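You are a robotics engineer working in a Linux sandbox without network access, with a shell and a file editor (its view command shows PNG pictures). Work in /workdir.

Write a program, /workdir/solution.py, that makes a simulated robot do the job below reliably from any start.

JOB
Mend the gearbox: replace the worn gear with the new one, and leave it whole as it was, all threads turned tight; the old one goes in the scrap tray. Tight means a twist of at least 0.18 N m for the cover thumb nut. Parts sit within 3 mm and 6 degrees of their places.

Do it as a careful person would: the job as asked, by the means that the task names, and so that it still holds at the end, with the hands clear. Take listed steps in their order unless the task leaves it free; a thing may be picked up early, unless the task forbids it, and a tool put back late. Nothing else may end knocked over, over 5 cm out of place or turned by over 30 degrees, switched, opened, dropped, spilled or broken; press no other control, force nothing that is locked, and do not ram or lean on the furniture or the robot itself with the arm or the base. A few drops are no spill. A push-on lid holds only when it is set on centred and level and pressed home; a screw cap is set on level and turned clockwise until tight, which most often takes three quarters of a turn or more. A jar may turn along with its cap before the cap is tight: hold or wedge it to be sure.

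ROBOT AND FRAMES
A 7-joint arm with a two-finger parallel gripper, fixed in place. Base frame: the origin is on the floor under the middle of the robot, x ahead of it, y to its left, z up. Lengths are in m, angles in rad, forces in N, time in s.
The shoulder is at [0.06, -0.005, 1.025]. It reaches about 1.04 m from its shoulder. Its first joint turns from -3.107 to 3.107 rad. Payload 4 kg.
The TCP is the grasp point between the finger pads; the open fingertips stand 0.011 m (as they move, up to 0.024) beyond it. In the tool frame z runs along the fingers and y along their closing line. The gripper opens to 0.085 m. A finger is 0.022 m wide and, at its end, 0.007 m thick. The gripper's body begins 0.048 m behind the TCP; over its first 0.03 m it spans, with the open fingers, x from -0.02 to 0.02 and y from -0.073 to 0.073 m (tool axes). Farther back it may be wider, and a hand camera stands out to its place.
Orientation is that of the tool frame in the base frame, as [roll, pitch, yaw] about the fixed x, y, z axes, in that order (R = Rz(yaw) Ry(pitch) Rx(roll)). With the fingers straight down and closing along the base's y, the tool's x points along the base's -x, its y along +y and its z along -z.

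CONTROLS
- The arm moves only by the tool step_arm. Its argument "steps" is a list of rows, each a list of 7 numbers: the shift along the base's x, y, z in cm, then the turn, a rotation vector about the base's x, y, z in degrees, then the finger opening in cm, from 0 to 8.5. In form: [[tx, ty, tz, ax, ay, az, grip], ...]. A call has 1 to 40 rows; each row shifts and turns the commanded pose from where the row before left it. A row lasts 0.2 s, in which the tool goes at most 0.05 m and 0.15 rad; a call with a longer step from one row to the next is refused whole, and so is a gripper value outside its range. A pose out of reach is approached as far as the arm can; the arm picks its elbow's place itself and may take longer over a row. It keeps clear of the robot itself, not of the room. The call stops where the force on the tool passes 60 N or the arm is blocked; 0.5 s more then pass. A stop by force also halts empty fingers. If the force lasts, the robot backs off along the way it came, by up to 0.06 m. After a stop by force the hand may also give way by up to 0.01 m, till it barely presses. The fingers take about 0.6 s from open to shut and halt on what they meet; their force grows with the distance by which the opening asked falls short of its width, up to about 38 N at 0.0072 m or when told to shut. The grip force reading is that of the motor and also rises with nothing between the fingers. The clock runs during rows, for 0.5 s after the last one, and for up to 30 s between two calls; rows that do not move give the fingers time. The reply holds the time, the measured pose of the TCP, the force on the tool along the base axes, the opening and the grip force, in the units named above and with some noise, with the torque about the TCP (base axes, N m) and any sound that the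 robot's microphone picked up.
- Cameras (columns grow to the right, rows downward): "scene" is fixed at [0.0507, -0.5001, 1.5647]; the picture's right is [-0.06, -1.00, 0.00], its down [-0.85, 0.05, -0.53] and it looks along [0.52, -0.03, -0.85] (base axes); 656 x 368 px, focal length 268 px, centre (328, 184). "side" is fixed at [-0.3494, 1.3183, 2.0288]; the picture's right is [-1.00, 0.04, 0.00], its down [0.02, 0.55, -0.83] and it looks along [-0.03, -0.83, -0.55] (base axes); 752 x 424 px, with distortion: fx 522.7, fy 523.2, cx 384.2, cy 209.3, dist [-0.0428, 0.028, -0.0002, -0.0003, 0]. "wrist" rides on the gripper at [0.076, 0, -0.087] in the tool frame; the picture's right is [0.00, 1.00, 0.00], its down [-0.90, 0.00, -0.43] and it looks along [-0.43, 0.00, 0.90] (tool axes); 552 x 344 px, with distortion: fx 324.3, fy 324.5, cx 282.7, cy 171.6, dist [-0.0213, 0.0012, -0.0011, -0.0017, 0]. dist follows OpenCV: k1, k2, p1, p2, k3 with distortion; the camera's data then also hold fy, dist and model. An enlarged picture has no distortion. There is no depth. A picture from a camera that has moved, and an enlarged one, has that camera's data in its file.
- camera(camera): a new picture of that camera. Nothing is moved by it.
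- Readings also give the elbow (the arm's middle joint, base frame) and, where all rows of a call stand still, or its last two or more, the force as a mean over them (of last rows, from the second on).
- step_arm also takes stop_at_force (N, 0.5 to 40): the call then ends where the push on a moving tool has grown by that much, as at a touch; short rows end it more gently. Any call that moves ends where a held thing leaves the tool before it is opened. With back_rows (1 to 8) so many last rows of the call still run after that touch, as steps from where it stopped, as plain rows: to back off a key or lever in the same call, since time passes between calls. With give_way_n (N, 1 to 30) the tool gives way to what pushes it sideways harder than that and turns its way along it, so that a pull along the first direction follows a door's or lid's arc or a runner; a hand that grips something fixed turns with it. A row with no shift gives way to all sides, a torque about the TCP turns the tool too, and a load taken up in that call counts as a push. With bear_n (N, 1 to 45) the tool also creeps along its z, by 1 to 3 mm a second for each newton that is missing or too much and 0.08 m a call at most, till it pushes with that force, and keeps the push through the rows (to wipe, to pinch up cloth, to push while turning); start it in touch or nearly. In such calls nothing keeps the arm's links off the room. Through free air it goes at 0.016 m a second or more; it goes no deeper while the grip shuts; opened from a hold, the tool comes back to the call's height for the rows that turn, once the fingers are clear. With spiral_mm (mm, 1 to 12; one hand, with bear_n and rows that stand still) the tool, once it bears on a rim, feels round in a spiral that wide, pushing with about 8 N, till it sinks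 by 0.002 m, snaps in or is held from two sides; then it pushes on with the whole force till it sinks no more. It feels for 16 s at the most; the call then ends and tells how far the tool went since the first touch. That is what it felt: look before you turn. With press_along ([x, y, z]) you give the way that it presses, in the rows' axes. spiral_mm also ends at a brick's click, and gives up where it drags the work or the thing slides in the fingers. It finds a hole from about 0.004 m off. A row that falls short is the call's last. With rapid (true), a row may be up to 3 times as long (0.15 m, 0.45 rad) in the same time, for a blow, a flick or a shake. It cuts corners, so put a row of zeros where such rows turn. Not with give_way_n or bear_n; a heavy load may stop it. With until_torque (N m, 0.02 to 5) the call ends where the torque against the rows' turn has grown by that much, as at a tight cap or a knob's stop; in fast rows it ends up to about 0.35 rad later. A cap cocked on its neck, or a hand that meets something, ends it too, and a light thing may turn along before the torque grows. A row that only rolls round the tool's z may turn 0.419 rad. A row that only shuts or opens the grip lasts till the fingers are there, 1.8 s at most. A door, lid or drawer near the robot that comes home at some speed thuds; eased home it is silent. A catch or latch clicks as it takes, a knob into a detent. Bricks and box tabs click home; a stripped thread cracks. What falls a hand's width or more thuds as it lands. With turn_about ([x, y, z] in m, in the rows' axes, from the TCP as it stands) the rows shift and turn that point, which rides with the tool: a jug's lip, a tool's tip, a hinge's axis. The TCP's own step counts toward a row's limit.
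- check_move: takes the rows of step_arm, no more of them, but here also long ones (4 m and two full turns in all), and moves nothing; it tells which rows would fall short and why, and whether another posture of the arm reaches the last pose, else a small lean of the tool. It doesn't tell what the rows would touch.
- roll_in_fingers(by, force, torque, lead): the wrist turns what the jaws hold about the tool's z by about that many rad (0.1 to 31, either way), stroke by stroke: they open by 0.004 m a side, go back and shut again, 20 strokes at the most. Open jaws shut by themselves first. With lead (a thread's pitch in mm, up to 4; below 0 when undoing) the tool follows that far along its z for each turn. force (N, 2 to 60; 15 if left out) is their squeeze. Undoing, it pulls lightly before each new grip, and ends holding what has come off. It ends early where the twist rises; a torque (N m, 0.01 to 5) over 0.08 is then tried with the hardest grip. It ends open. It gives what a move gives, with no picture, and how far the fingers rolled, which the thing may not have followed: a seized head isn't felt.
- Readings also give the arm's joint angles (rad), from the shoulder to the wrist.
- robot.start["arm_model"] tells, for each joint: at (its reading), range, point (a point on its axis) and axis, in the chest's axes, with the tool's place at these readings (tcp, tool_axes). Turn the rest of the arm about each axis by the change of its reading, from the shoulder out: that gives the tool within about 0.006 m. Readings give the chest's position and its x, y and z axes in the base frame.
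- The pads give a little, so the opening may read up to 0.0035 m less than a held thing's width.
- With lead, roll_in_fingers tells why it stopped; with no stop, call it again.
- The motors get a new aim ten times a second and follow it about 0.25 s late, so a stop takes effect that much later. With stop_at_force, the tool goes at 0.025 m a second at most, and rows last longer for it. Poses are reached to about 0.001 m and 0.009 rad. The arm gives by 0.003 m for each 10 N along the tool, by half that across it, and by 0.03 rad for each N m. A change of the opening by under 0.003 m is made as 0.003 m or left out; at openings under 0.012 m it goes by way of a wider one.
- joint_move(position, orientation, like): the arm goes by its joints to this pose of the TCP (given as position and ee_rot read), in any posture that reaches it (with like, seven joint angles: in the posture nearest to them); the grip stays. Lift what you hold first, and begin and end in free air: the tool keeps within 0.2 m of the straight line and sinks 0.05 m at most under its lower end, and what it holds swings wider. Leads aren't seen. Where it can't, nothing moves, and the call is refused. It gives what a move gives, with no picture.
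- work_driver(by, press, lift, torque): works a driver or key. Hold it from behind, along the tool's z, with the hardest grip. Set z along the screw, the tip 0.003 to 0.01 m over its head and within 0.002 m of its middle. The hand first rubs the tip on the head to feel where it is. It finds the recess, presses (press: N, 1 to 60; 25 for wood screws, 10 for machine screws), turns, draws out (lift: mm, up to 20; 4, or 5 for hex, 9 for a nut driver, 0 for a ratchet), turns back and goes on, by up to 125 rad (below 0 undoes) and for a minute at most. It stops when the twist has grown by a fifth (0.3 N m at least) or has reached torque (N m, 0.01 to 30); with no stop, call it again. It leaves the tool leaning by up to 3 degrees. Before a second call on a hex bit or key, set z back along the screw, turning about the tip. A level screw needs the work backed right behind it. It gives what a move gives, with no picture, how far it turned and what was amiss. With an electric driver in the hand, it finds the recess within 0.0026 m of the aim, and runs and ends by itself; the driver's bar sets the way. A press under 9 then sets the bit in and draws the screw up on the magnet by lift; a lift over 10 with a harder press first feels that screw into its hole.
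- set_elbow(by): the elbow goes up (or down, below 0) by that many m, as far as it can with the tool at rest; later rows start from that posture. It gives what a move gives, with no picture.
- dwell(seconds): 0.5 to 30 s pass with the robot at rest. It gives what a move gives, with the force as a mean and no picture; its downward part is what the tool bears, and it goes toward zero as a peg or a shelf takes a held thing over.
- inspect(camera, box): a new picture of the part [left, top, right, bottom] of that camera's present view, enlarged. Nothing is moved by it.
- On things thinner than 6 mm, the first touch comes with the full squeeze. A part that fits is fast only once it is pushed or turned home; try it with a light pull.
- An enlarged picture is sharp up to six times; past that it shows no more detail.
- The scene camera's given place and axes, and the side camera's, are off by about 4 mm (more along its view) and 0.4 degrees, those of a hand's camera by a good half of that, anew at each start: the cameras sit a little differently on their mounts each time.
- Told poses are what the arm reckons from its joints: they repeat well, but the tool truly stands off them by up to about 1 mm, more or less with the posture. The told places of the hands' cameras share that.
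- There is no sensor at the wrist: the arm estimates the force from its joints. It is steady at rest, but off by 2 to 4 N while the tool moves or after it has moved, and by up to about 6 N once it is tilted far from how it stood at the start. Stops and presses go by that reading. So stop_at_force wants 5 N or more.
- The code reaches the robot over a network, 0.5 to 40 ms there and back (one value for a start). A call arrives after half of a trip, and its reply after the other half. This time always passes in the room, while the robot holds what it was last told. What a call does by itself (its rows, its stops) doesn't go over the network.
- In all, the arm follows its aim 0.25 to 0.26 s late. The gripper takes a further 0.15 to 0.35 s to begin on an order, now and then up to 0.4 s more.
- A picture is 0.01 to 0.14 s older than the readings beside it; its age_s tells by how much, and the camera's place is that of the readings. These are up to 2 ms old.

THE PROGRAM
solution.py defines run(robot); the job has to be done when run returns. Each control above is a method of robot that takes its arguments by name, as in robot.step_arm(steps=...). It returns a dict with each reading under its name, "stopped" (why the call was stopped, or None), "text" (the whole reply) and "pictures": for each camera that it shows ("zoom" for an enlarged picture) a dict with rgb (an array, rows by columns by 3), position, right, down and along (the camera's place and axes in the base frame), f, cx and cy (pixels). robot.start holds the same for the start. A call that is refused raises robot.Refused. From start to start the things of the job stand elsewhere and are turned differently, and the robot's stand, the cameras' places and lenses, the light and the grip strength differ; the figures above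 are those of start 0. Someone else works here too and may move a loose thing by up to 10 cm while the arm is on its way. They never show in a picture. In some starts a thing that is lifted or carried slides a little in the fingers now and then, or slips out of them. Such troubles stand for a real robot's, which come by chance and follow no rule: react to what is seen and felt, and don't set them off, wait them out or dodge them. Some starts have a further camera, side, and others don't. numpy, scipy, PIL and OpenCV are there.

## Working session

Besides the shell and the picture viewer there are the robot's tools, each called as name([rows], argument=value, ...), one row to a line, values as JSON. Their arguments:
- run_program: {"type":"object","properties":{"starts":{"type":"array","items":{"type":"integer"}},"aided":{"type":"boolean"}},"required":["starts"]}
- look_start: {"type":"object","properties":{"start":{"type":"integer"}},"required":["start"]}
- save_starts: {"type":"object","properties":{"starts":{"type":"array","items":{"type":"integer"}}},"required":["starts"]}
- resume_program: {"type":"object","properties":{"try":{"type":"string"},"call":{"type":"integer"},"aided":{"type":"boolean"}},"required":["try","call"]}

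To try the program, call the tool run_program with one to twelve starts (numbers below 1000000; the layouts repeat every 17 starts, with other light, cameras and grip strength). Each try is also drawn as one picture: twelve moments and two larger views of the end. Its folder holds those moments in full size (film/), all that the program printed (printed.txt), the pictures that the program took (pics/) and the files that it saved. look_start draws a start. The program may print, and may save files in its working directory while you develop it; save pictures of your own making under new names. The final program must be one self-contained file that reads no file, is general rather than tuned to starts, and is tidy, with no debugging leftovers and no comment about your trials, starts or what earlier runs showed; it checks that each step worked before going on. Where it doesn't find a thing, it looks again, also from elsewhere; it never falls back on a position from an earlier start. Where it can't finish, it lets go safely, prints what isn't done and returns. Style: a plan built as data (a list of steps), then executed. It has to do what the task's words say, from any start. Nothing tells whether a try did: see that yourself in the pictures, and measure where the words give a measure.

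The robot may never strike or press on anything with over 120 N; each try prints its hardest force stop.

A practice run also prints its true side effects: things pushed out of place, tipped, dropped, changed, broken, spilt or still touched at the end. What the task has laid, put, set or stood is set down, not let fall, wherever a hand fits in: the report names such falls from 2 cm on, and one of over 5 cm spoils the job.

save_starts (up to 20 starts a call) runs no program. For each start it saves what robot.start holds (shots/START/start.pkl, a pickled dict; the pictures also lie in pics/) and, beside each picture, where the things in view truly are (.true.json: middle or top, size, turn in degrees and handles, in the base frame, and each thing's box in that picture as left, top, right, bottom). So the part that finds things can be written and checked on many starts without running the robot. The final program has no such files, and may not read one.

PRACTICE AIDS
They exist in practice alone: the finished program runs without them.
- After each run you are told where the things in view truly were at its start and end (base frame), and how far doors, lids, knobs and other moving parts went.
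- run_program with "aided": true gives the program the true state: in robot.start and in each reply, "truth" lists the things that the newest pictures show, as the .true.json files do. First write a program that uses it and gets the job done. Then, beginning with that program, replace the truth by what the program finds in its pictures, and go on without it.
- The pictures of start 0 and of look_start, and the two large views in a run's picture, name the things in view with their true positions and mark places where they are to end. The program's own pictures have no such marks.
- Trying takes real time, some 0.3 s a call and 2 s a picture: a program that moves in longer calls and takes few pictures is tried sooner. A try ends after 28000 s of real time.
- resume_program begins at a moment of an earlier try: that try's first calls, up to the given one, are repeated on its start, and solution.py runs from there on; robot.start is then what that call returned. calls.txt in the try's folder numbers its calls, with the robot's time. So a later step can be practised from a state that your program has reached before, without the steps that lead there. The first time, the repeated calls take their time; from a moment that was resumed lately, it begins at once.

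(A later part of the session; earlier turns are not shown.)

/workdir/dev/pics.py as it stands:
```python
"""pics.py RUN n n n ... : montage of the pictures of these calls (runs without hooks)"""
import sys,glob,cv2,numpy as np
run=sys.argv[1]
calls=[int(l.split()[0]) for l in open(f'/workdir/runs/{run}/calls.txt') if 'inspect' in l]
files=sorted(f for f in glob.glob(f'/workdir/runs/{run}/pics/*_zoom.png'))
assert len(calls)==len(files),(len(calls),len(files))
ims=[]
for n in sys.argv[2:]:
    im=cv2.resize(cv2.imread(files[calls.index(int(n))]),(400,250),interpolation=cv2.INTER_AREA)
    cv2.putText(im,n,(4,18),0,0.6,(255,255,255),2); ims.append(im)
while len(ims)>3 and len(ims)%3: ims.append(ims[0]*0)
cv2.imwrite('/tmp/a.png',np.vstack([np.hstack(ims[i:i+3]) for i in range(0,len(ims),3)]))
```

run_program(starts=[1024,1025,1026,1027,1028,1029,1030,1031,1032,1033,1034,1035])

```text
start 1024: the program ran to its end; ended at 767 s after 343 calls; force stops 0; side effects: none; picture: runs/031_start1024/film.png
truly, at the start (base frame, m): ice cream churn middle [0.354, -0.441, 0.827], turned -135.0 degrees; new gear middle [0.492, -0.19, 0.764], turned -132.0 degrees; green double gear middle [0.318, -0.477, 0.877], turned -135.0 degrees; brass drive pinion middle [0.357, -0.486, 0.897], turned -135.0 degrees; clear gear cover middle [0.349, -0.44, 0.907], turned -135.0 degrees; orange spacer collar middle [0.358, -0.486, 0.907], turned -135.0 degrees; red churn crank middle [0.382, -0.462, 0.934], turned -135.0 degrees; cover thumb nut middle [0.389, -0.389, 0.909], turned -135.0 degrees; cover thumb nut middle [0.291, -0.427, 0.909], turned -135.0 degrees; black crank cap middle [0.358, -0.486, 0.933], turned -135.0 degrees; worn gear middle [0.354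, -0.441, 0.874], turned -135.0 degrees; icream scrap top [0.123, -0.587, 0.752], turned -134.0 degrees
truly, at the end (base frame, m): ice cream churn middle [0.354, -0.442, 0.827], turned -136.0 degrees; new gear middle [0.354, -0.442, 0.874], turned -135.0 degrees; green double gear middle [0.319, -0.477, 0.877], turned -140.0 degrees; brass drive pinion middle [0.357, -0.488, 0.897], turned -132.0 degrees; clear gear cover middle [0.349, -0.443, 0.907], turned -136.0 degrees; orange spacer collar middle [0.357, -0.488, 0.907], turned -135.0 degrees; red churn crank middle [0.382, -0.465, 0.935], turned -136.0 degrees; cover thumb nut middle [0.39, -0.39, 0.909], turned 53.0 degrees; cover thumb nut middle [0.292, -0.428, 0.909], turned 128.0 degrees; black crank cap middle [0.358, -0.488, 0.932], turned -143.0 degrees; worn gear middle [0.122, -0.587, 0.764], turned -165.0 degrees; icream scrap top [0.123, -0.587, 0.752], turned -134.0 degrees; churn leaflet middle [0.551, -0.639, 0.881], turned -135.0 degrees; scrap tray middle [0.123, -0.587, 0.756], turned -134.0 degrees; blue spares tray middle [0.499, -0.197, 0.756], turned -132.0 degrees
Done: look the work over
Done: pull off the cap
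Done: lift off the crank
Done: lift off the collar
Done: unscrew the front thumb nut
Done: unscrew the left thumb nut
Done: lift off the cover
Done: take out the pinion
Done: take out the green gear
Done: lay the worn gear in the scrap tray
Done: fit the new gear
Done: fit the green gear
Done: fit the pinion
Done: fit the cover
left thumb nut: tight at 0.40 N m
Done: screw the left thumb nut tight
front thumb nut: tight at 0.39 N m
Done: screw the front thumb nut tight
Done: fit the collar
Done: fit the crank
Done: press on the cap
Done: true up the crank
Done: check the scrap tray
Done: check the gearbox

start 1025: the program ran to its end; ended at 823 s after 345 calls; force stops 0; side effects: none; picture: runs/031_start1025/film.png
truly, at the start (base frame, m): ice cream churn middle [0.53, -0.476, 0.827], turned -135.0 degrees; new gear middle [0.661, -0.219, 0.764], turned -133.0 degrees; green double gear middle [0.495, -0.512, 0.877], turned -135.0 degrees; brass drive pinion middle [0.534, -0.522, 0.897], turned -135.0 degrees; clear gear cover middle [0.525, -0.476, 0.907], turned -135.0 degrees; orange spacer collar middle [0.535, -0.521, 0.907], turned -135.0 degrees; red churn crank middle [0.559, -0.497, 0.934], turned -135.0 degrees; cover thumb nut middle [0.566, -0.424, 0.909], turned -135.0 degrees; cover thumb nut middle [0.468, -0.462, 0.909], turned -135.0 degrees; black crank cap middle [0.535, -0.521, 0.933], turned -135.0 degrees; worn gear middle [0.53, -0.476, 0.874], turned -135.0 degrees; icream scrap top [0.272, -0.64, 0.752], turned -139.0 degrees
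truly, at the end (base frame, m): ice cream churn middle [0.531, -0.477, 0.827], turned -135.0 degrees; new gear middle [0.531, -0.477, 0.874], turned -135.0 degrees; green double gear middle [0.495, -0.512, 0.877], turned -134.0 degrees; brass drive pinion middle [0.534, -0.522, 0.897], turned -136.0 degrees; clear gear cover middle [0.526, -0.476, 0.907], turned -135.0 degrees; orange spacer collar middle [0.535, -0.522, 0.907], turned -134.0 degrees; red churn crank middle [0.56, -0.498, 0.934], turned -136.0 degrees; cover thumb nut middle [0.566, -0.424, 0.909], turned 67.0 degrees; cover thumb nut middle [0.469, -0.462, 0.909], turned 138.0 degrees; black crank cap middle [0.535, -0.521, 0.933], turned -111.0 degrees; worn gear middle [0.271, -0.642, 0.764], turned -167.0 degrees; icream scrap top [0.272, -0.64, 0.752], turned -139.0 degrees; churn leaflet middle [0.728, -0.674, 0.881], turned -135.0 degrees; blue spares tray middle [0.669, -0.226, 0.756], turned -133.0 degrees; scrap tray middle [0.272, -0.64, 0.756], turned -139.0 degrees
Done: look the work over
Done: pull off the cap
Done: lift off the crank
Done: lift off the collar
Done: unscrew the front thumb nut
Done: unscrew the left thumb nut
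Done: lift off the cover
Done: take out the pinion
Done: take out the green gear
Done: lay the worn gear in the scrap tray
Done: fit the new gear
Done: fit the green gear
Done: fit the pinion
Done: fit the cover
left thumb nut: tight at 0.65 N m
Done: screw the left thumb nut tight
front thumb nut: tight at 0.65 N m
Done: screw the front thumb nut tight
Done: fit the collar
Done: fit the crank
Done: press on the cap
Done: true up the crank
Done: check the scrap tray
Done: check the gearbox

start 1026: the program ran to its end; ended at 849 s after 379 calls; force stops 0; side effects: none; picture: runs/031_start1026/film.png
truly, at the start (base frame, m): ice cream churn middle [0.424, -0.441, 0.827], turned -135.0 degrees; new gear middle [0.586, -0.175, 0.764], turned -137.0 degrees; green double gear middle [0.389, -0.477, 0.877], turned -135.0 degrees; brass drive pinion middle [0.428, -0.486, 0.897], turned -135.0 degrees; clear gear cover middle [0.419, -0.441, 0.907], turned -135.0 degrees; orange spacer collar middle [0.429, -0.486, 0.907], turned -135.0 degrees; red churn crank middle [0.453, -0.462, 0.934], turned -135.0 degrees; cover thumb nut middle [0.46, -0.389, 0.909], turned -135.0 degrees; cover thumb nut middle [0.362, -0.427, 0.909], turned -135.0 degrees; black crank cap middle [0.429, -0.486, 0.933], turned -135.0 degrees; worn gear middle [0.424, -0.441, 0.874], turned -135.0 degrees; icream scrap top [0.159, -0.597, 0.752], turned -125.0 degrees
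truly, at the end (base frame, m): ice cream churn middle [0.424, -0.441, 0.827], turned -134.0 degrees; new gear middle [0.423, -0.44, 0.874], turned -136.0 degrees; green double gear middle [0.388, -0.476, 0.877], turned -134.0 degrees; brass drive pinion middle [0.427, -0.486, 0.897], turned -135.0 degrees; clear gear cover middle [0.418, -0.44, 0.907], turned -135.0 degrees; orange spacer collar middle [0.428, -0.486, 0.907], turned -121.0 degrees; red churn crank middle [0.451, -0.461, 0.934], turned -135.0 degrees; cover thumb nut middle [0.459, -0.388, 0.909], turned 10.0 degrees; cover thumb nut middle [0.361, -0.427, 0.909], turned -157.0 degrees; black crank cap middle [0.428, -0.485, 0.933], turned -130.0 degrees; worn gear middle [0.158, -0.595, 0.764], turned -164.0 degrees; icream scrap top [0.159, -0.597, 0.752], turned -125.0 degrees; churn leaflet middle [0.622, -0.639, 0.881], turned -135.0 degrees; scrap tray middle [0.159, -0.597, 0.756], turned -125.0 degrees
Done: look the work over
Done: pull off the cap
Done: lift off the crank
Done: lift off the collar
Done: unscrew the front thumb nut
Done: unscrew the left thumb nut
Done: lift off the cover
Done: take out the pinion
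Done: take out the green gear
Done: lay the worn gear in the scrap tray
Done: fit the new gear
Done: fit the green gear
pinion: stopped in row 6: the held thing left the tool; the commanded pose is now the measured one
pinion: stopped in row 4: the held thing left the tool; the commanded pose is now the measured one
Done: fit the pinion
Done: fit the cover
left thumb nut: its thread does not take
left thumb nut: tight at 0.30 N m
Done: screw the left thumb nut tight
front thumb nut: tight at 0.54 N m
Done: screw the front thumb nut tight
Done: fit the collar
Done: fit the crank
Done: press on the cap
Done: true up the crank
Done: check the scrap tray
Done: check the gearbox

start 1027: the program ran to its end; ended at 772 s after 333 calls; force stops 0; side effects: none; picture: runs/031_start1027/film.png
truly, at the start (base frame, m): ice cream churn middle [0.53, -0.406, 0.827], turned -135.0 degrees; new gear middle [0.663, -0.149, 0.764], turned -147.0 degrees; green double gear middle [0.495, -0.441, 0.877], turned -135.0 degrees; brass drive pinion middle [0.534, -0.451, 0.897], turned -135.0 degrees; clear gear cover middle [0.525, -0.405, 0.907], turned -135.0 degrees; orange spacer collar middle [0.535, -0.45, 0.907], turned -135.0 degrees; red churn crank middle [0.559, -0.427, 0.934], turned -135.0 degrees; cover thumb nut middle [0.566, -0.353, 0.909], turned -135.0 degrees; cover thumb nut middle [0.468, -0.392, 0.909], turned -135.0 degrees; black crank cap middle [0.535, -0.45, 0.933], turned -135.0 degrees; worn gear middle [0.53, -0.406, 0.874], turned -135.0 degrees; icream scrap top [0.254, -0.587, 0.752], turned -118.0 degrees
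truly, at the end (base frame, m): ice cream churn middle [0.529, -0.406, 0.827], turned -135.0 degrees; new gear middle [0.529, -0.406, 0.874], turned -136.0 degrees; green double gear middle [0.494, -0.441, 0.877], turned -134.0 degrees; brass drive pinion middle [0.532, -0.451, 0.897], turned -137.0 degrees; clear gear cover middle [0.524, -0.406, 0.907], turned -135.0 degrees; orange spacer collar middle [0.532, -0.451, 0.907], turned -133.0 degrees; red churn crank middle [0.557, -0.427, 0.934], turned -137.0 degrees; cover thumb nut middle [0.565, -0.354, 0.909], turned -85.0 degrees; cover thumb nut middle [0.467, -0.392, 0.909], turned -125.0 degrees; black crank cap middle [0.533, -0.451, 0.932], turned -132.0 degrees; worn gear middle [0.254, -0.592, 0.764], turned -166.0 degrees; icream scrap top [0.254, -0.587, 0.752], turned -118.0 degrees; churn leaflet middle [0.728, -0.604, 0.881], turned -135.0 degrees; blue spares tray middle [0.668, -0.157, 0.756], turned -147.0 degrees
Done: look the work over
Done: pull off the cap
Done: lift off the crank
Done: lift off the collar
Done: unscrew the front thumb nut
Done: unscrew the left thumb nut
Done: lift off the cover
Done: take out the pinion
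Done: take out the green gear
Done: lay the worn gear in the scrap tray
Done: fit the new gear
Done: fit the green gear
Done: fit the pinion
Done: fit the cover
left thumb nut: tight at 0.50 N m
Done: screw the left thumb nut tight
front thumb nut: tight at 0.35 N m
Done: screw the front thumb nut tight
Done: fit the collar
Done: fit the crank
Done: press on the cap
Done: true up the crank
Done: check the scrap tray
Done: check the gearbox

start 1028: the program ran to its end; ended at 405 s after 246 calls; force stops 0; side effects: icream nut1 on the floor; picture: runs/031_start1028/film.png
truly, at the start (base frame, m): ice cream churn middle [0.354, -0.441, 0.827], turned -135.0 degrees; new gear middle [0.505, -0.174, 0.764], turned -152.0 degrees; green double gear middle [0.318, -0.477, 0.877], turned -135.0 degrees; brass drive pinion middle [0.357, -0.486, 0.897], turned -135.0 degrees; clear gear cover middle [0.349, -0.441, 0.907], turned -135.0 degrees; orange spacer collar middle [0.358, -0.486, 0.907], turned -135.0 degrees; red churn crank middle [0.382, -0.462, 0.934], turned -135.0 degrees; cover thumb nut middle [0.389, -0.389, 0.909], turned -135.0 degrees; cover thumb nut middle [0.291, -0.427, 0.909], turned -135.0 degrees; black crank cap middle [0.358, -0.486, 0.933], turned -135.0 degrees; worn gear middle [0.354, -0.441, 0.874], turned -135.0 degrees; icream scrap top [0.102, -0.611, 0.752], turned -138.0 degrees
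truly, at the end (base frame, m): ice cream churn middle [0.353, -0.44, 0.827], turned -134.0 degrees; new gear middle [0.505, -0.174, 0.764], turned -152.0 degrees; green double gear middle [0.318, -0.476, 0.877], turned -134.0 degrees; brass drive pinion middle [0.357, -0.486, 0.897], turned -134.0 degrees; clear gear cover middle [0.348, -0.44, 0.907], turned -134.0 degrees; orange spacer collar middle [0.654, -0.231, 0.754], turned -84.0 degrees; red churn crank middle [0.279, -0.591, 0.769], turned -165.0 degrees; cover thumb nut middle [0.388, -0.388, 0.909], turned -134.0 degrees; cover thumb nut middle [-1.377, 0.389, 0.012], turned -10.0 degrees; black crank cap middle [0.428, -0.276, 0.756], turned -120.0 degrees; worn gear middle [0.353, -0.44, 0.874], turned -134.0 degrees; icream scrap top [0.102, -0.611, 0.752], turned -138.0 degrees; blue spares tray middle [0.509, -0.182, 0.756], turned -152.0 degrees; scrap tray middle [0.102, -0.611, 0.756], turned -138.0 degrees
Done: look the work over
Done: pull off the cap
Done: lift off the crank
Done: lift off the collar
front thumb nut: stopped in row 4: the held thing left the tool; the commanded pose is now the measured one
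front thumb nut: it does not come free
Stopped: the front thumb nut is not to be found. Not done: unscrew the front thumb nut; unscrew the left thumb nut; lift off the cover; take out the pinion; take out the green gear; lay the worn gear in the scrap tray; fit the new gear; fit the green gear; fit the pinion; fit the cover; screw the left thumb nut tight; screw the front thumb nut tight; fit the collar; fit the crank; press on the cap; true up the crank; check the scrap tray; check the gearbox.

start 1029: the program ran to its end; ended at 1052 s after 414 calls; force stops 0; side effects: none; picture: runs/031_start1029/film.png
truly, at the start (base frame, m): ice cream churn middle [0.53, -0.406, 0.827], turned -135.0 degrees; new gear middle [0.675, -0.136, 0.764], turned -133.0 degrees; green double gear middle [0.495, -0.441, 0.877], turned -135.0 degrees; brass drive pinion middle [0.534, -0.451, 0.897], turned -135.0 degrees; clear gear cover middle [0.525, -0.405, 0.907], turned -135.0 degrees; orange spacer collar middle [0.535, -0.45, 0.907], turned -135.0 degrees; red churn crank middle [0.559, -0.427, 0.934], turned -135.0 degrees; cover thumb nut middle [0.566, -0.353, 0.909], turned -135.0 degrees; cover thumb nut middle [0.468, -0.392, 0.909], turned -135.0 degrees; black crank cap middle [0.535, -0.45, 0.933], turned -135.0 degrees; worn gear middle [0.53, -0.406, 0.874], turned -135.0 degrees; icream scrap top [0.24, -0.57, 0.752], turned -128.0 degrees
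truly, at the end (base frame, m): ice cream churn middle [0.53, -0.405, 0.827], turned -135.0 degrees; new gear middle [0.531, -0.405, 0.874], turned -138.0 degrees; green double gear middle [0.495, -0.44, 0.877], turned -132.0 degrees; brass drive pinion middle [0.534, -0.45, 0.897], turned -136.0 degrees; clear gear cover middle [0.525, -0.405, 0.907], turned -135.0 degrees; orange spacer collar middle [0.534, -0.451, 0.907], turned -121.0 degrees; red churn crank middle [0.558, -0.427, 0.935], turned -136.0 degrees; cover thumb nut middle [0.565, -0.352, 0.909], turned -115.0 degrees; cover thumb nut middle [0.468, -0.391, 0.909], turned -65.0 degrees; black crank cap middle [0.534, -0.45, 0.932], turned -124.0 degrees; worn gear middle [0.24, -0.568, 0.764], turned -164.0 degrees; icream scrap top [0.24, -0.57, 0.752], turned -128.0 degrees; churn leaflet middle [0.728, -0.604, 0.881], turned -135.0 degrees; blue spares tray middle [0.683, -0.143, 0.756], turned -133.0 degrees
Done: look the work over
Done: pull off the cap
Done: lift off the crank
Done: lift off the collar
Done: unscrew the front thumb nut
Done: unscrew the left thumb nut
Done: lift off the cover
Done: take out the pinion
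Done: take out the green gear
Done: lay the worn gear in the scrap tray
Done: fit the new gear
Done: fit the green gear
Done: fit the pinion
Done: fit the cover
left thumb nut: it has slipped out of the fingers
left thumb nut: it does not come free
left thumb nut: there is no way to take it
left thumb nut: tight at 0.48 N m
Done: screw the left thumb nut tight
front thumb nut: tight at 0.42 N m
Done: screw the front thumb nut tight
Done: fit the collar
Done: fit the crank
Done: press on the cap
Done: true up the crank
Done: check the scrap tray
Done: check the gearbox

start 1030: the program ran to its end; ended at 796 s after 341 calls; force stops 0; side effects: none; picture: runs/031_start1030/film.png
truly, at the start (base frame, m): ice cream churn middle [0.46, -0.335, 0.827], turned -135.0 degrees; new gear middle [0.631, -0.048, 0.764], turned -134.0 degrees; green double gear middle [0.424, -0.37, 0.877], turned -135.0 degrees; brass drive pinion middle [0.463, -0.38, 0.897], turned -135.0 degrees; clear gear cover middle [0.455, -0.334, 0.907], turned -135.0 degrees; orange spacer collar middle [0.464, -0.38, 0.907], turned -135.0 degrees; red churn crank middle [0.488, -0.356, 0.934], turned -135.0 degrees; cover thumb nut middle [0.495, -0.283, 0.909], turned -135.0 degrees; cover thumb nut middle [0.397, -0.321, 0.909], turned -135.0 degrees; black crank cap middle [0.464, -0.38, 0.933], turned -135.0 degrees; worn gear middle [0.46, -0.335, 0.874], turned -135.0 degrees; icream scrap top [0.166, -0.509, 0.752], turned -149.0 degrees; scrap tray middle [0.166, -0.509, 0.756], turned -149.0 degrees
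truly, at the end (base frame, m): ice cream churn middle [0.459, -0.335, 0.827], turned -135.0 degrees; new gear middle [0.459, -0.335, 0.874], turned -135.0 degrees; green double gear middle [0.424, -0.371, 0.877], turned -134.0 degrees; brass drive pinion middle [0.462, -0.381, 0.897], turned -135.0 degrees; clear gear cover middle [0.454, -0.335, 0.907], turned -135.0 degrees; orange spacer collar middle [0.463, -0.381, 0.907], turned -137.0 degrees; red churn crank middle [0.486, -0.357, 0.935], turned -135.0 degrees; cover thumb nut middle [0.494, -0.283, 0.909], turned 116.0 degrees; cover thumb nut middle [0.397, -0.321, 0.909], turned 100.0 degrees; black crank cap middle [0.462, -0.38, 0.932], turned -135.0 degrees; worn gear middle [0.164, -0.511, 0.764], turned 180.0 degrees; icream scrap top [0.166, -0.509, 0.752], turned -149.0 degrees; churn leaflet middle [0.658, -0.533, 0.881], turned -135.0 degrees
Done: look the work over
Done: pull off the cap
Done: lift off the crank
Done: lift off the collar
Done: unscrew the front thumb nut
Done: unscrew the left thumb nut
Done: lift off the cover
Done: take out the pinion
Done: take out the green gear
Done: lay the worn gear in the scrap tray
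Done: fit the new gear
Done: fit the green gear
Done: fit the pinion
Done: fit the cover
left thumb nut: tight at 0.44 N m
Done: screw the left thumb nut tight
front thumb nut: tight at 0.51 N m
Done: screw the front thumb nut tight
Done: fit the collar
Done: fit the crank
Done: press on the cap
Done: true up the crank
Done: check the scrap tray
Done: check the gearbox

start 1031: the program ran to its end; ended at 776 s after 338 calls; force stops 0; side effects: none; picture: runs/031_start1031/film.png
truly, at the start (base frame, m): ice cream churn middle [0.46, -0.477, 0.827], turned -135.0 degrees; new gear middle [0.603, -0.215, 0.764], turned -122.0 degrees; green double gear middle [0.424, -0.512, 0.877], turned -135.0 degrees; brass drive pinion middle [0.463, -0.522, 0.897], turned -135.0 degrees; clear gear cover middle [0.455, -0.476, 0.907], turned -135.0 degrees; orange spacer collar middle [0.464, -0.521, 0.907], turned -135.0 degrees; red churn crank middle [0.488, -0.497, 0.934], turned -135.0 degrees; cover thumb nut middle [0.495, -0.424, 0.909], turned -135.0 degrees; cover thumb nut middle [0.397, -0.462, 0.909], turned -135.0 degrees; black crank cap middle [0.464, -0.521, 0.933], turned -135.0 degrees; worn gear middle [0.46, -0.477, 0.874], turned -135.0 degrees; icream scrap top [0.183, -0.645, 0.752], turned -146.0 degrees
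truly, at the end (base frame, m): ice cream churn middle [0.46, -0.476, 0.827], turned -136.0 degrees; new gear middle [0.46, -0.476, 0.874], turned -136.0 degrees; green double gear middle [0.424, -0.511, 0.877], turned -134.0 degrees; brass drive pinion middle [0.463, -0.521, 0.897], turned -137.0 degrees; clear gear cover middle [0.455, -0.475, 0.907], turned -136.0 degrees; orange spacer collar middle [0.463, -0.522, 0.907], turned -135.0 degrees; red churn crank middle [0.488, -0.498, 0.934], turned -137.0 degrees; cover thumb nut middle [0.496, -0.424, 0.909], turned -146.0 degrees; cover thumb nut middle [0.398, -0.461, 0.909], turned 138.0 degrees; black crank cap middle [0.463, -0.52, 0.933], turned -134.0 degrees; worn gear middle [0.183, -0.645, 0.764], turned -165.0 degrees; icream scrap top [0.183, -0.645, 0.752], turned -146.0 degrees; churn leaflet middle [0.657, -0.674, 0.881], turned -135.0 degrees; blue spares tray middle [0.611, -0.22, 0.756], turned -122.0 degrees
Done: look the work over
Done: pull off the cap
Done: lift off the crank
Done: lift off the collar
Done: unscrew the front thumb nut
Done: unscrew the left thumb nut
Done: lift off the cover
Done: take out the pinion
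Done: take out the green gear
Done: lay the worn gear in the scrap tray
Done: fit the new gear
Done: fit the green gear
Done: fit the pinion
Done: fit the cover
left thumb nut: tight at 0.37 N m
Done: screw the left thumb nut tight
front thumb nut: tight at 0.49 N m
Done: screw the front thumb nut tight
Done: fit the collar
Done: fit the crank
Done: press on the cap
Done: true up the crank
Done: check the scrap tray
Done: check the gearbox

start 1032: the program ran to its end; ended at 750 s after 334 calls; force stops 0; side effects: none; picture: runs/031_start1032/film.png
truly, at the start (base frame, m): ice cream churn middle [0.424, -0.37, 0.827], turned -135.0 degrees; new gear middle [0.583, -0.117, 0.764], turned -137.0 degrees; green double gear middle [0.389, -0.406, 0.877], turned -135.0 degrees; brass drive pinion middle [0.428, -0.416, 0.897], turned -135.0 degrees; clear gear cover middle [0.419, -0.37, 0.907], turned -135.0 degrees; orange spacer collar middle [0.429, -0.415, 0.907], turned -135.0 degrees; red churn crank middle [0.453, -0.391, 0.934], turned -135.0 degrees; cover thumb nut middle [0.46, -0.318, 0.909], turned -135.0 degrees; cover thumb nut middle [0.362, -0.356, 0.909], turned -135.0 degrees; black crank cap middle [0.429, -0.415, 0.933], turned -135.0 degrees; worn gear middle [0.424, -0.37, 0.874], turned -135.0 degrees; icream scrap top [0.167, -0.528, 0.752], turned -148.0 degrees; scrap tray middle [0.167, -0.528, 0.756], turned -148.0 degrees
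truly, at the end (base frame, m): ice cream churn middle [0.423, -0.369, 0.827], turned -134.0 degrees; new gear middle [0.423, -0.369, 0.874], turned -134.0 degrees; green double gear middle [0.388, -0.405, 0.877], turned -133.0 degrees; brass drive pinion middle [0.427, -0.415, 0.897], turned -135.0 degrees; clear gear cover middle [0.417, -0.369, 0.907], turned -134.0 degrees; orange spacer collar middle [0.427, -0.415, 0.907], turned -134.0 degrees; red churn crank middle [0.451, -0.391, 0.935], turned -136.0 degrees; cover thumb nut middle [0.458, -0.316, 0.909], turned -157.0 degrees; cover thumb nut middle [0.361, -0.356, 0.909], turned 142.0 degrees; black crank cap middle [0.427, -0.415, 0.932], turned -134.0 degrees; worn gear middle [0.168, -0.527, 0.764], turned -164.0 degrees; icream scrap top [0.167, -0.528, 0.752], turned -148.0 degrees; churn leaflet middle [0.622, -0.568, 0.881], turned -135.0 degrees; blue spares tray middle [0.59, -0.125, 0.756], turned -137.0 degrees; scrap tray middle [0.167, -0.528, 0.756], turned -148.0 degrees
Done: look the work over
Done: pull off the cap
Done: lift off the crank
Done: lift off the collar
Done: unscrew the front thumb nut
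Done: unscrew the left thumb nut
Done: lift off the cover
Done: take out the pinion
Done: take out the green gear
Done: lay the worn gear in the scrap tray
Done: fit the new gear
Done: fit the green gear
Done: fit the pinion
Done: fit the cover
left thumb nut: tight at 0.45 N m
Done: screw the left thumb nut tight
front thumb nut: tight at 0.61 N m
Done: screw the front thumb nut tight
Done: fit the collar
Done: fit the crank
Done: press on the cap
Done: true up the crank
Done: check the scrap tray
Done: check the gearbox

start 1033: the program ran to its end; ended at 755 s after 335 calls; force stops 0; side effects: none; picture: runs/031_start1033/film.png
truly, at the start (base frame, m): ice cream churn middle [0.389, -0.477, 0.827], turned -135.0 degrees; new gear middle [0.55, -0.2, 0.764], turned -115.0 degrees; green double gear middle [0.354, -0.512, 0.877], turned -135.0 degrees; brass drive pinion middle [0.393, -0.522, 0.897], turned -135.0 degrees; clear gear cover middle [0.384, -0.476, 0.907], turned -135.0 degrees; orange spacer collar middle [0.393, -0.521, 0.907], turned -135.0 degrees; red churn crank middle [0.417, -0.497, 0.934], turned -135.0 degrees; cover thumb nut middle [0.424, -0.424, 0.909], turned -135.0 degrees; cover thumb nut middle [0.327, -0.462, 0.909], turned -135.0 degrees; black crank cap middle [0.394, -0.521, 0.933], turned -135.0 degrees; worn gear middle [0.389, -0.477, 0.874], turned -135.0 degrees; icream scrap top [0.143, -0.623, 0.752], turned -128.0 degrees
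truly, at the end (base frame, m): ice cream churn middle [0.389, -0.477, 0.827], turned -135.0 degrees; new gear middle [0.389, -0.477, 0.874], turned -135.0 degrees; green double gear middle [0.354, -0.513, 0.877], turned -134.0 degrees; brass drive pinion middle [0.393, -0.523, 0.897], turned -136.0 degrees; clear gear cover middle [0.384, -0.477, 0.907], turned -135.0 degrees; orange spacer collar middle [0.393, -0.523, 0.907], turned -132.0 degrees; red churn crank middle [0.418, -0.499, 0.934], turned -136.0 degrees; cover thumb nut middle [0.424, -0.425, 0.909], turned -141.0 degrees; cover thumb nut middle [0.327, -0.463, 0.909], turned 174.0 degrees; black crank cap middle [0.394, -0.522, 0.933], turned -129.0 degrees; worn gear middle [0.142, -0.626, 0.764], turned -152.0 degrees; icream scrap top [0.143, -0.623, 0.752], turned -128.0 degrees; churn leaflet middle [0.587, -0.674, 0.881], turned -135.0 degrees; scrap tray middle [0.143, -0.623, 0.756], turned -128.0 degrees
Done: look the work over
Done: pull off the cap
Done: lift off the crank
Done: lift off the collar
Done: unscrew the front thumb nut
Done: unscrew the left thumb nut
Done: lift off the cover
Done: take out the pinion
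Done: take out the green gear
Done: lay the worn gear in the scrap tray
Done: fit the new gear
Done: fit the green gear
Done: fit the pinion
Done: fit the cover
left thumb nut: tight at 0.49 N m
Done: screw the left thumb nut tight
front thumb nut: tight at 0.42 N m
Done: screw the front thumb nut tight
Done: fit the collar
Done: fit the crank
Done: press on the cap
Done: true up the crank
Done: check the scrap tray
Done: check the gearbox

start 1034: the program ran to its end; ended at 781 s after 337 calls; force stops 0; side effects: none; picture: runs/031_start1034/film.png
truly, at the start (base frame, m): ice cream churn middle [0.389, -0.547, 0.827], turned -135.0 degrees; new gear middle [0.555, -0.261, 0.764], turned -144.0 degrees; green double gear middle [0.354, -0.583, 0.877], turned -135.0 degrees; brass drive pinion middle [0.393, -0.592, 0.897], turned -135.0 degrees; clear gear cover middle [0.384, -0.547, 0.907], turned -135.0 degrees; orange spacer collar middle [0.393, -0.592, 0.907], turned -135.0 degrees; red churn crank middle [0.417, -0.568, 0.934], turned -135.0 degrees; cover thumb nut middle [0.424, -0.495, 0.909], turned -135.0 degrees; cover thumb nut middle [0.327, -0.533, 0.909], turned -135.0 degrees; black crank cap middle [0.394, -0.592, 0.933], turned -135.0 degrees; worn gear middle [0.389, -0.547, 0.874], turned -135.0 degrees; icream scrap top [0.119, -0.707, 0.752], turned -109.0 degrees
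truly, at the end (base frame, m): ice cream churn middle [0.389, -0.547, 0.827], turned -135.0 degrees; new gear middle [0.389, -0.547, 0.874], turned -134.0 degrees; green double gear middle [0.353, -0.582, 0.877], turned -138.0 degrees; brass drive pinion middle [0.392, -0.593, 0.897], turned -136.0 degrees; clear gear cover middle [0.383, -0.547, 0.907], turned -135.0 degrees; orange spacer collar middle [0.392, -0.593, 0.907], turned -131.0 degrees; red churn crank middle [0.417, -0.569, 0.934], turned -136.0 degrees; cover thumb nut middle [0.424, -0.495, 0.909], turned -176.0 degrees; cover thumb nut middle [0.327, -0.533, 0.909], turned 97.0 degrees; black crank cap middle [0.393, -0.593, 0.932], turned -142.0 degrees; worn gear middle [0.121, -0.708, 0.764], turned -165.0 degrees; icream scrap top [0.119, -0.707, 0.752], turned -109.0 degrees; churn leaflet middle [0.587, -0.745, 0.881], turned -135.0 degrees
Done: look the work over
Done: pull off the cap
Done: lift off the crank
Done: lift off the collar
Done: unscrew the front thumb nut
Done: unscrew the left thumb nut
Done: lift off the cover
Done: take out the pinion
Done: take out the green gear
Done: lay the worn gear in the scrap tray
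Done: fit the new gear
Done: fit the green gear
Done: fit the pinion
Done: fit the cover
left thumb nut: tight at 0.66 N m
Done: screw the left thumb nut tight
front thumb nut: tight at 0.71 N m
Done: screw the front thumb nut tight
Done: fit the collar
Done: fit the crank
Done: press on the cap
Done: true up the crank
Done: check the scrap tray
Done: check the gearbox

start 1035: the program ran to its end; ended at 754 s after 332 calls; force stops 0; side effects: none; picture: runs/031_start1035/film.png
truly, at the start (base frame, m): ice cream churn middle [0.424, -0.441, 0.827], turned -135.0 degrees; new gear middle [0.591, -0.178, 0.764], turned -133.0 degrees; green double gear middle [0.389, -0.477, 0.877], turned -135.0 degrees; brass drive pinion middle [0.428, -0.486, 0.897], turned -135.0 degrees; clear gear cover middle [0.419, -0.441, 0.907], turned -135.0 degrees; orange spacer collar middle [0.429, -0.486, 0.907], turned -135.0 degrees; red churn crank middle [0.453, -0.462, 0.934], turned -135.0 degrees; cover thumb nut middle [0.46, -0.389, 0.909], turned -135.0 degrees; cover thumb nut middle [0.362, -0.427, 0.909], turned -135.0 degrees; black crank cap middle [0.429, -0.486, 0.933], turned -135.0 degrees; worn gear middle [0.424, -0.441, 0.874], turned -135.0 degrees; icream scrap top [0.191, -0.575, 0.752], turned -137.0 degrees
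truly, at the end (base frame, m): ice cream churn middle [0.424, -0.442, 0.827], turned -135.0 degrees; new gear middle [0.424, -0.442, 0.874], turned -136.0 degrees; green double gear middle [0.389, -0.477, 0.877], turned -134.0 degrees; brass drive pinion middle [0.428, -0.487, 0.897], turned -136.0 degrees; clear gear cover middle [0.419, -0.441, 0.907], turned -135.0 degrees; orange spacer collar middle [0.428, -0.487, 0.907], turned -126.0 degrees; red churn crank middle [0.453, -0.463, 0.934], turned -137.0 degrees; cover thumb nut middle [0.46, -0.389, 0.909], turned 146.0 degrees; cover thumb nut middle [0.362, -0.427, 0.909], turned -141.0 degrees; black crank cap middle [0.428, -0.486, 0.933], turned -133.0 degrees; worn gear middle [0.191, -0.577, 0.764], turned -168.0 degrees; icream scrap top [0.191, -0.575, 0.752], turned -137.0 degrees; churn leaflet middle [0.622, -0.639, 0.881], turned -135.0 degrees; scrap tray middle [0.191, -0.575, 0.756], turned -137.0 degrees
Done: look the work over
Done: pull off the cap
Done: lift off the crank
Done: lift off the collar
Done: unscrew the front thumb nut
Done: unscrew the left thumb nut
Done: lift off the cover
Done: take out the pinion
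Done: take out the green gear
Done: lay the worn gear in the scrap tray
Done: fit the new gear
Done: fit the green gear
Done: fit the pinion
Done: fit the cover
left thumb nut: tight at 0.46 N m
Done: screw the left thumb nut tight
front thumb nut: tight at 0.53 N m
Done: screw the front thumb nut tight
Done: fit the collar
Done: fit the crank
Done: press on the cap
Done: true up the crank
Done: check the scrap tray
Done: check the gearbox
```

```bash
cd /workdir; sed -n 60,125p runs/031_start1028/calls.txt | awk '{printf "%s:%s:%s ", $1,$2,substr($4,1,4)}' | fold -w 200; echo; head -3 runs/031_start1028/calls.txt; ls runs/031_start1028 runs/031_start1028/film
```

```text
60:124.9:insp 61:127.7:step 62:129.0:step 63:132.3:step 64:142.4:step 65:153.4:step 66:164.1:step 67:174.8:step 68:185.5:step 69:195.6:step 70:202.9:step 71:203.9:step 72:205.3:step 73:207.5:step 74:2
10.0:step 75:210.0:insp 76:211.1:insp 77:211.8:insp 78:212.3:insp 79:214.2:step 80:214.3:insp 81:215.4:insp 82:215.9:insp 83:216.5:insp 84:219.7:step 85:219.7:insp 86:220.7:insp 87:221.2:insp 88:225.7
:step 89:225.7:insp 90:227.2:insp 91:227.9:insp 92:228.5:insp 93:231.1:step 94:231.1:insp 95:232.5:insp 96:233.2:insp 97:233.9:insp 98:236.1:step 99:236.1:insp 100:237.2:insp 101:237.6:insp 102:238.3:
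insp 103:241.2:step 104:241.2:insp 105:242.0:insp 106:242.5:insp 107:243.4:insp 108:246.2:step 109:246.2:insp 110:247.5:insp 111:248.0:insp 112:248.6:insp 113:252.7:step 114:252.7:insp 115:254.0:insp 
116:254.9:insp 117:257.8:step 118:257.8:insp 119:259.5:insp 120:260.0:insp 121:260.6:insp 122:262.9:step 123:263.0:insp 124:263.5:insp 125:266.0:step 
1 0.1 s inspect
2 5.1 s step_arm
3 5.1 s inspect
runs/031_start1028:
calls.txt
film
film.png
pics
printed.txt
solution.py

runs/031_start1028/film:
00_0s.png
01_20s.png
02_53s.png
03_72s.png
04_99s.png
05_125s.png
06_164s.png
07_196s.png
08_246s.png
09_288s.png
10_358s.png
11_405s.png
```

View /workdir/runs/031_start1028/film.png

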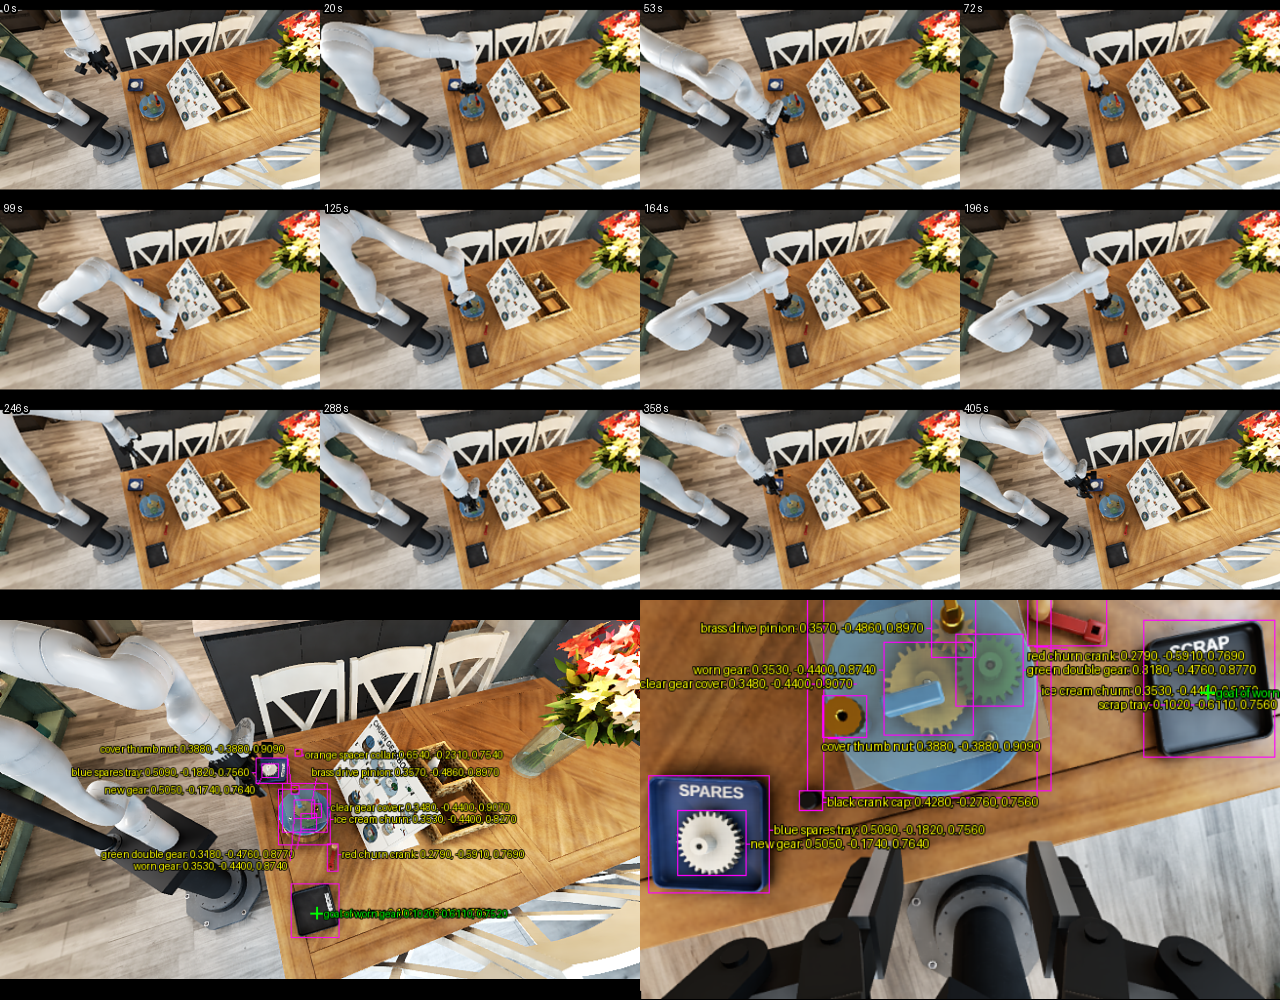

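```bash
cd /workdir; sed -n 125,250p runs/031_start1028/calls.txt | awk '{printf "%s:%s:%s ", $1,$2,substr($4,1,1)}' | fold -w 200; echo; python dev/pics.py 031_start1028 60 75 76
```

```text
125:266.0:s 126:266.1:i 127:266.9:i 128:269.4:s 129:269.4:i 130:274.0:s 131:274.0:i 132:277.4:i 133:277.9:i 134:278.4:i 135:281.5:s 136:281.6:i 137:283.8:i 138:284.4:i 139:284.9:i 140:288.5:s 141:288.
5:i 142:289.6:i 143:294.2:s 144:294.3:i 145:294.5:i 146:297.2:s 147:298.3:s 148:299.4:s 149:300.6:s 150:303.3:s 151:305.4:s 152:305.4:i 153:306.6:i 154:307.0:i 155:307.4:i 156:309.0:s 157:309.1:i 158:
310.1:i 159:310.5:i 160:311.1:i 161:313.5:s 162:314.2:s 163:314.2:i 164:314.9:i 165:315.7:i 166:316.1:i 167:319.6:s 168:319.6:i 169:321.0:i 170:321.4:i 171:321.8:i 172:324.1:s 173:324.1:i 174:325.2:i 
175:325.5:i 176:326.0:i 177:328.9:s 178:330.4:s 179:330.5:i 180:331.6:i 181:332.2:i 182:333.9:s 183:333.9:i 184:335.2:i 185:335.6:i 186:336.5:i 187:339.1:s 188:339.1:i 189:340.6:i 190:341.2:i 191:341.
7:i 192:346.2:s 193:346.3:i 194:347.1:i 195:349.4:s 196:350.9:s 197:350.9:i 198:353.0:i 199:353.5:i 200:354.0:i 201:356.0:s 202:356.8:s 203:356.8:i 204:358.0:i 205:359.7:s 206:359.8:i 207:360.8:i 208:
363.2:s 209:363.2:i 210:364.2:i 211:364.8:i 212:368.9:s 213:368.9:i 214:370.8:i 215:371.2:i 216:371.6:i 217:375.0:s 218:375.0:i 219:376.4:i 220:376.9:i 221:377.4:i 222:380.8:s 223:380.9:i 224:382.2:i 
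225:382.8:i 226:383.3:i 227:384.8:s 228:384.8:i 229:386.4:i 230:386.8:i 231:387.3:i 232:390.3:s 233:390.4:i 234:391.6:i 235:392.1:i 236:392.7:i 237:396.7:s 238:396.7:i 239:397.4:i 240:397.9:i 241:398.
4:i 242:401.6:s 243:401.6:i 244:402.5:i 245:403.0:i 246:405.0:s 
```

View /tmp/a.png

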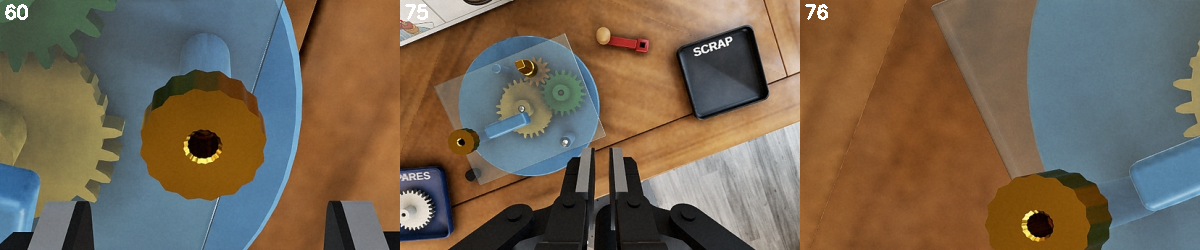

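```bash
cd /workdir; python dev/pics.py 031_start1028 141 142 144 145 152 153
```

```text
(no output)
```

View /tmp/a.png

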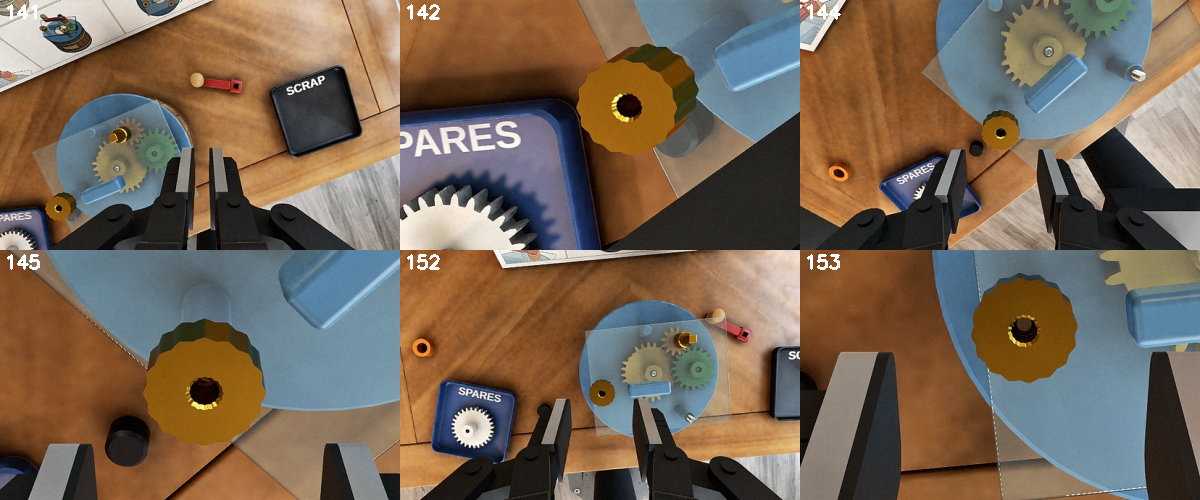

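```bash
cd /workdir; sed -n 228,335p runs/031_start1029/calls.txt | awk '{printf "%s:%s:%s ", $1,$2,substr($4,1,1)}' | fold -w 200; echo
```

```text
228:579.0:s 229:580.8:s 230:583.3:s 231:583.3:i 232:587.7:s 233:587.7:i 234:590.3:s 235:591.6:s 236:592.5:s 237:595.7:s 238:595.7:i 239:595.8:i 240:596.8:s 241:598.7:s 242:600.1:s 243:607.7:s 244:608.
7:s 245:620.0:s 246:631.0:s 247:634.0:s 248:638.5:s 249:639.2:s 250:639.2:i 251:642.4:i 252:646.7:s 253:646.7:i 254:647.0:i 255:649.5:s 256:650.8:s 257:652.4:s 258:663.2:s 259:674.3:s 260:681.3:s 261:
682.6:s 262:683.8:s 263:685.7:s 264:689.2:s 265:689.2:i 266:691.0:i 267:709.2:s 268:710.3:s 269:710.3:i 270:712.8:i 271:716.4:s 272:716.4:i 273:716.9:i 274:719.4:s 275:720.7:s 276:722.3:s 277:733.2:s 
278:740.8:s 279:741.7:s 280:747.5:s 281:747.5:i 282:747.8:i 283:748.8:s 284:751.5:s 285:753.2:s 286:760.5:s 287:761.6:s 288:772.9:s 289:783.9:s 290:795.3:s 291:806.3:s 292:817.6:s 293:825.0:s 294:825.
7:s 295:826.4:s 296:827.3:s 297:828.0:s 298:828.7:s 299:829.5:s 300:830.2:s 301:830.9:s 302:831.6:s 303:832.3:s 304:834.4:s 305:834.5:i 306:834.7:i 307:840.7:s 308:840.7:i 309:843.3:s 310:844.6:s 311:
846.3:s 312:853.5:s 313:853.5:i 314:853.7:i 315:854.7:s 316:856.8:s 317:858.2:s 318:865.5:s 319:866.6:s 320:876.9:s 321:888.3:s 322:899.6:s 323:911.0:s 324:922.3:s 325:929.3:s 326:930.0:s 327:930.7:s 
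328:931.5:s 329:932.2:s 330:933.0:s 331:933.7:s 332:934.4:s 333:935.1:s 334:936.0:s 335:937.9:s 
```

```bash
cd /workdir; python dev/pics.py 031_start1029 239 250 251 254 265 266 269 270 273
```

```text
(no output)
```

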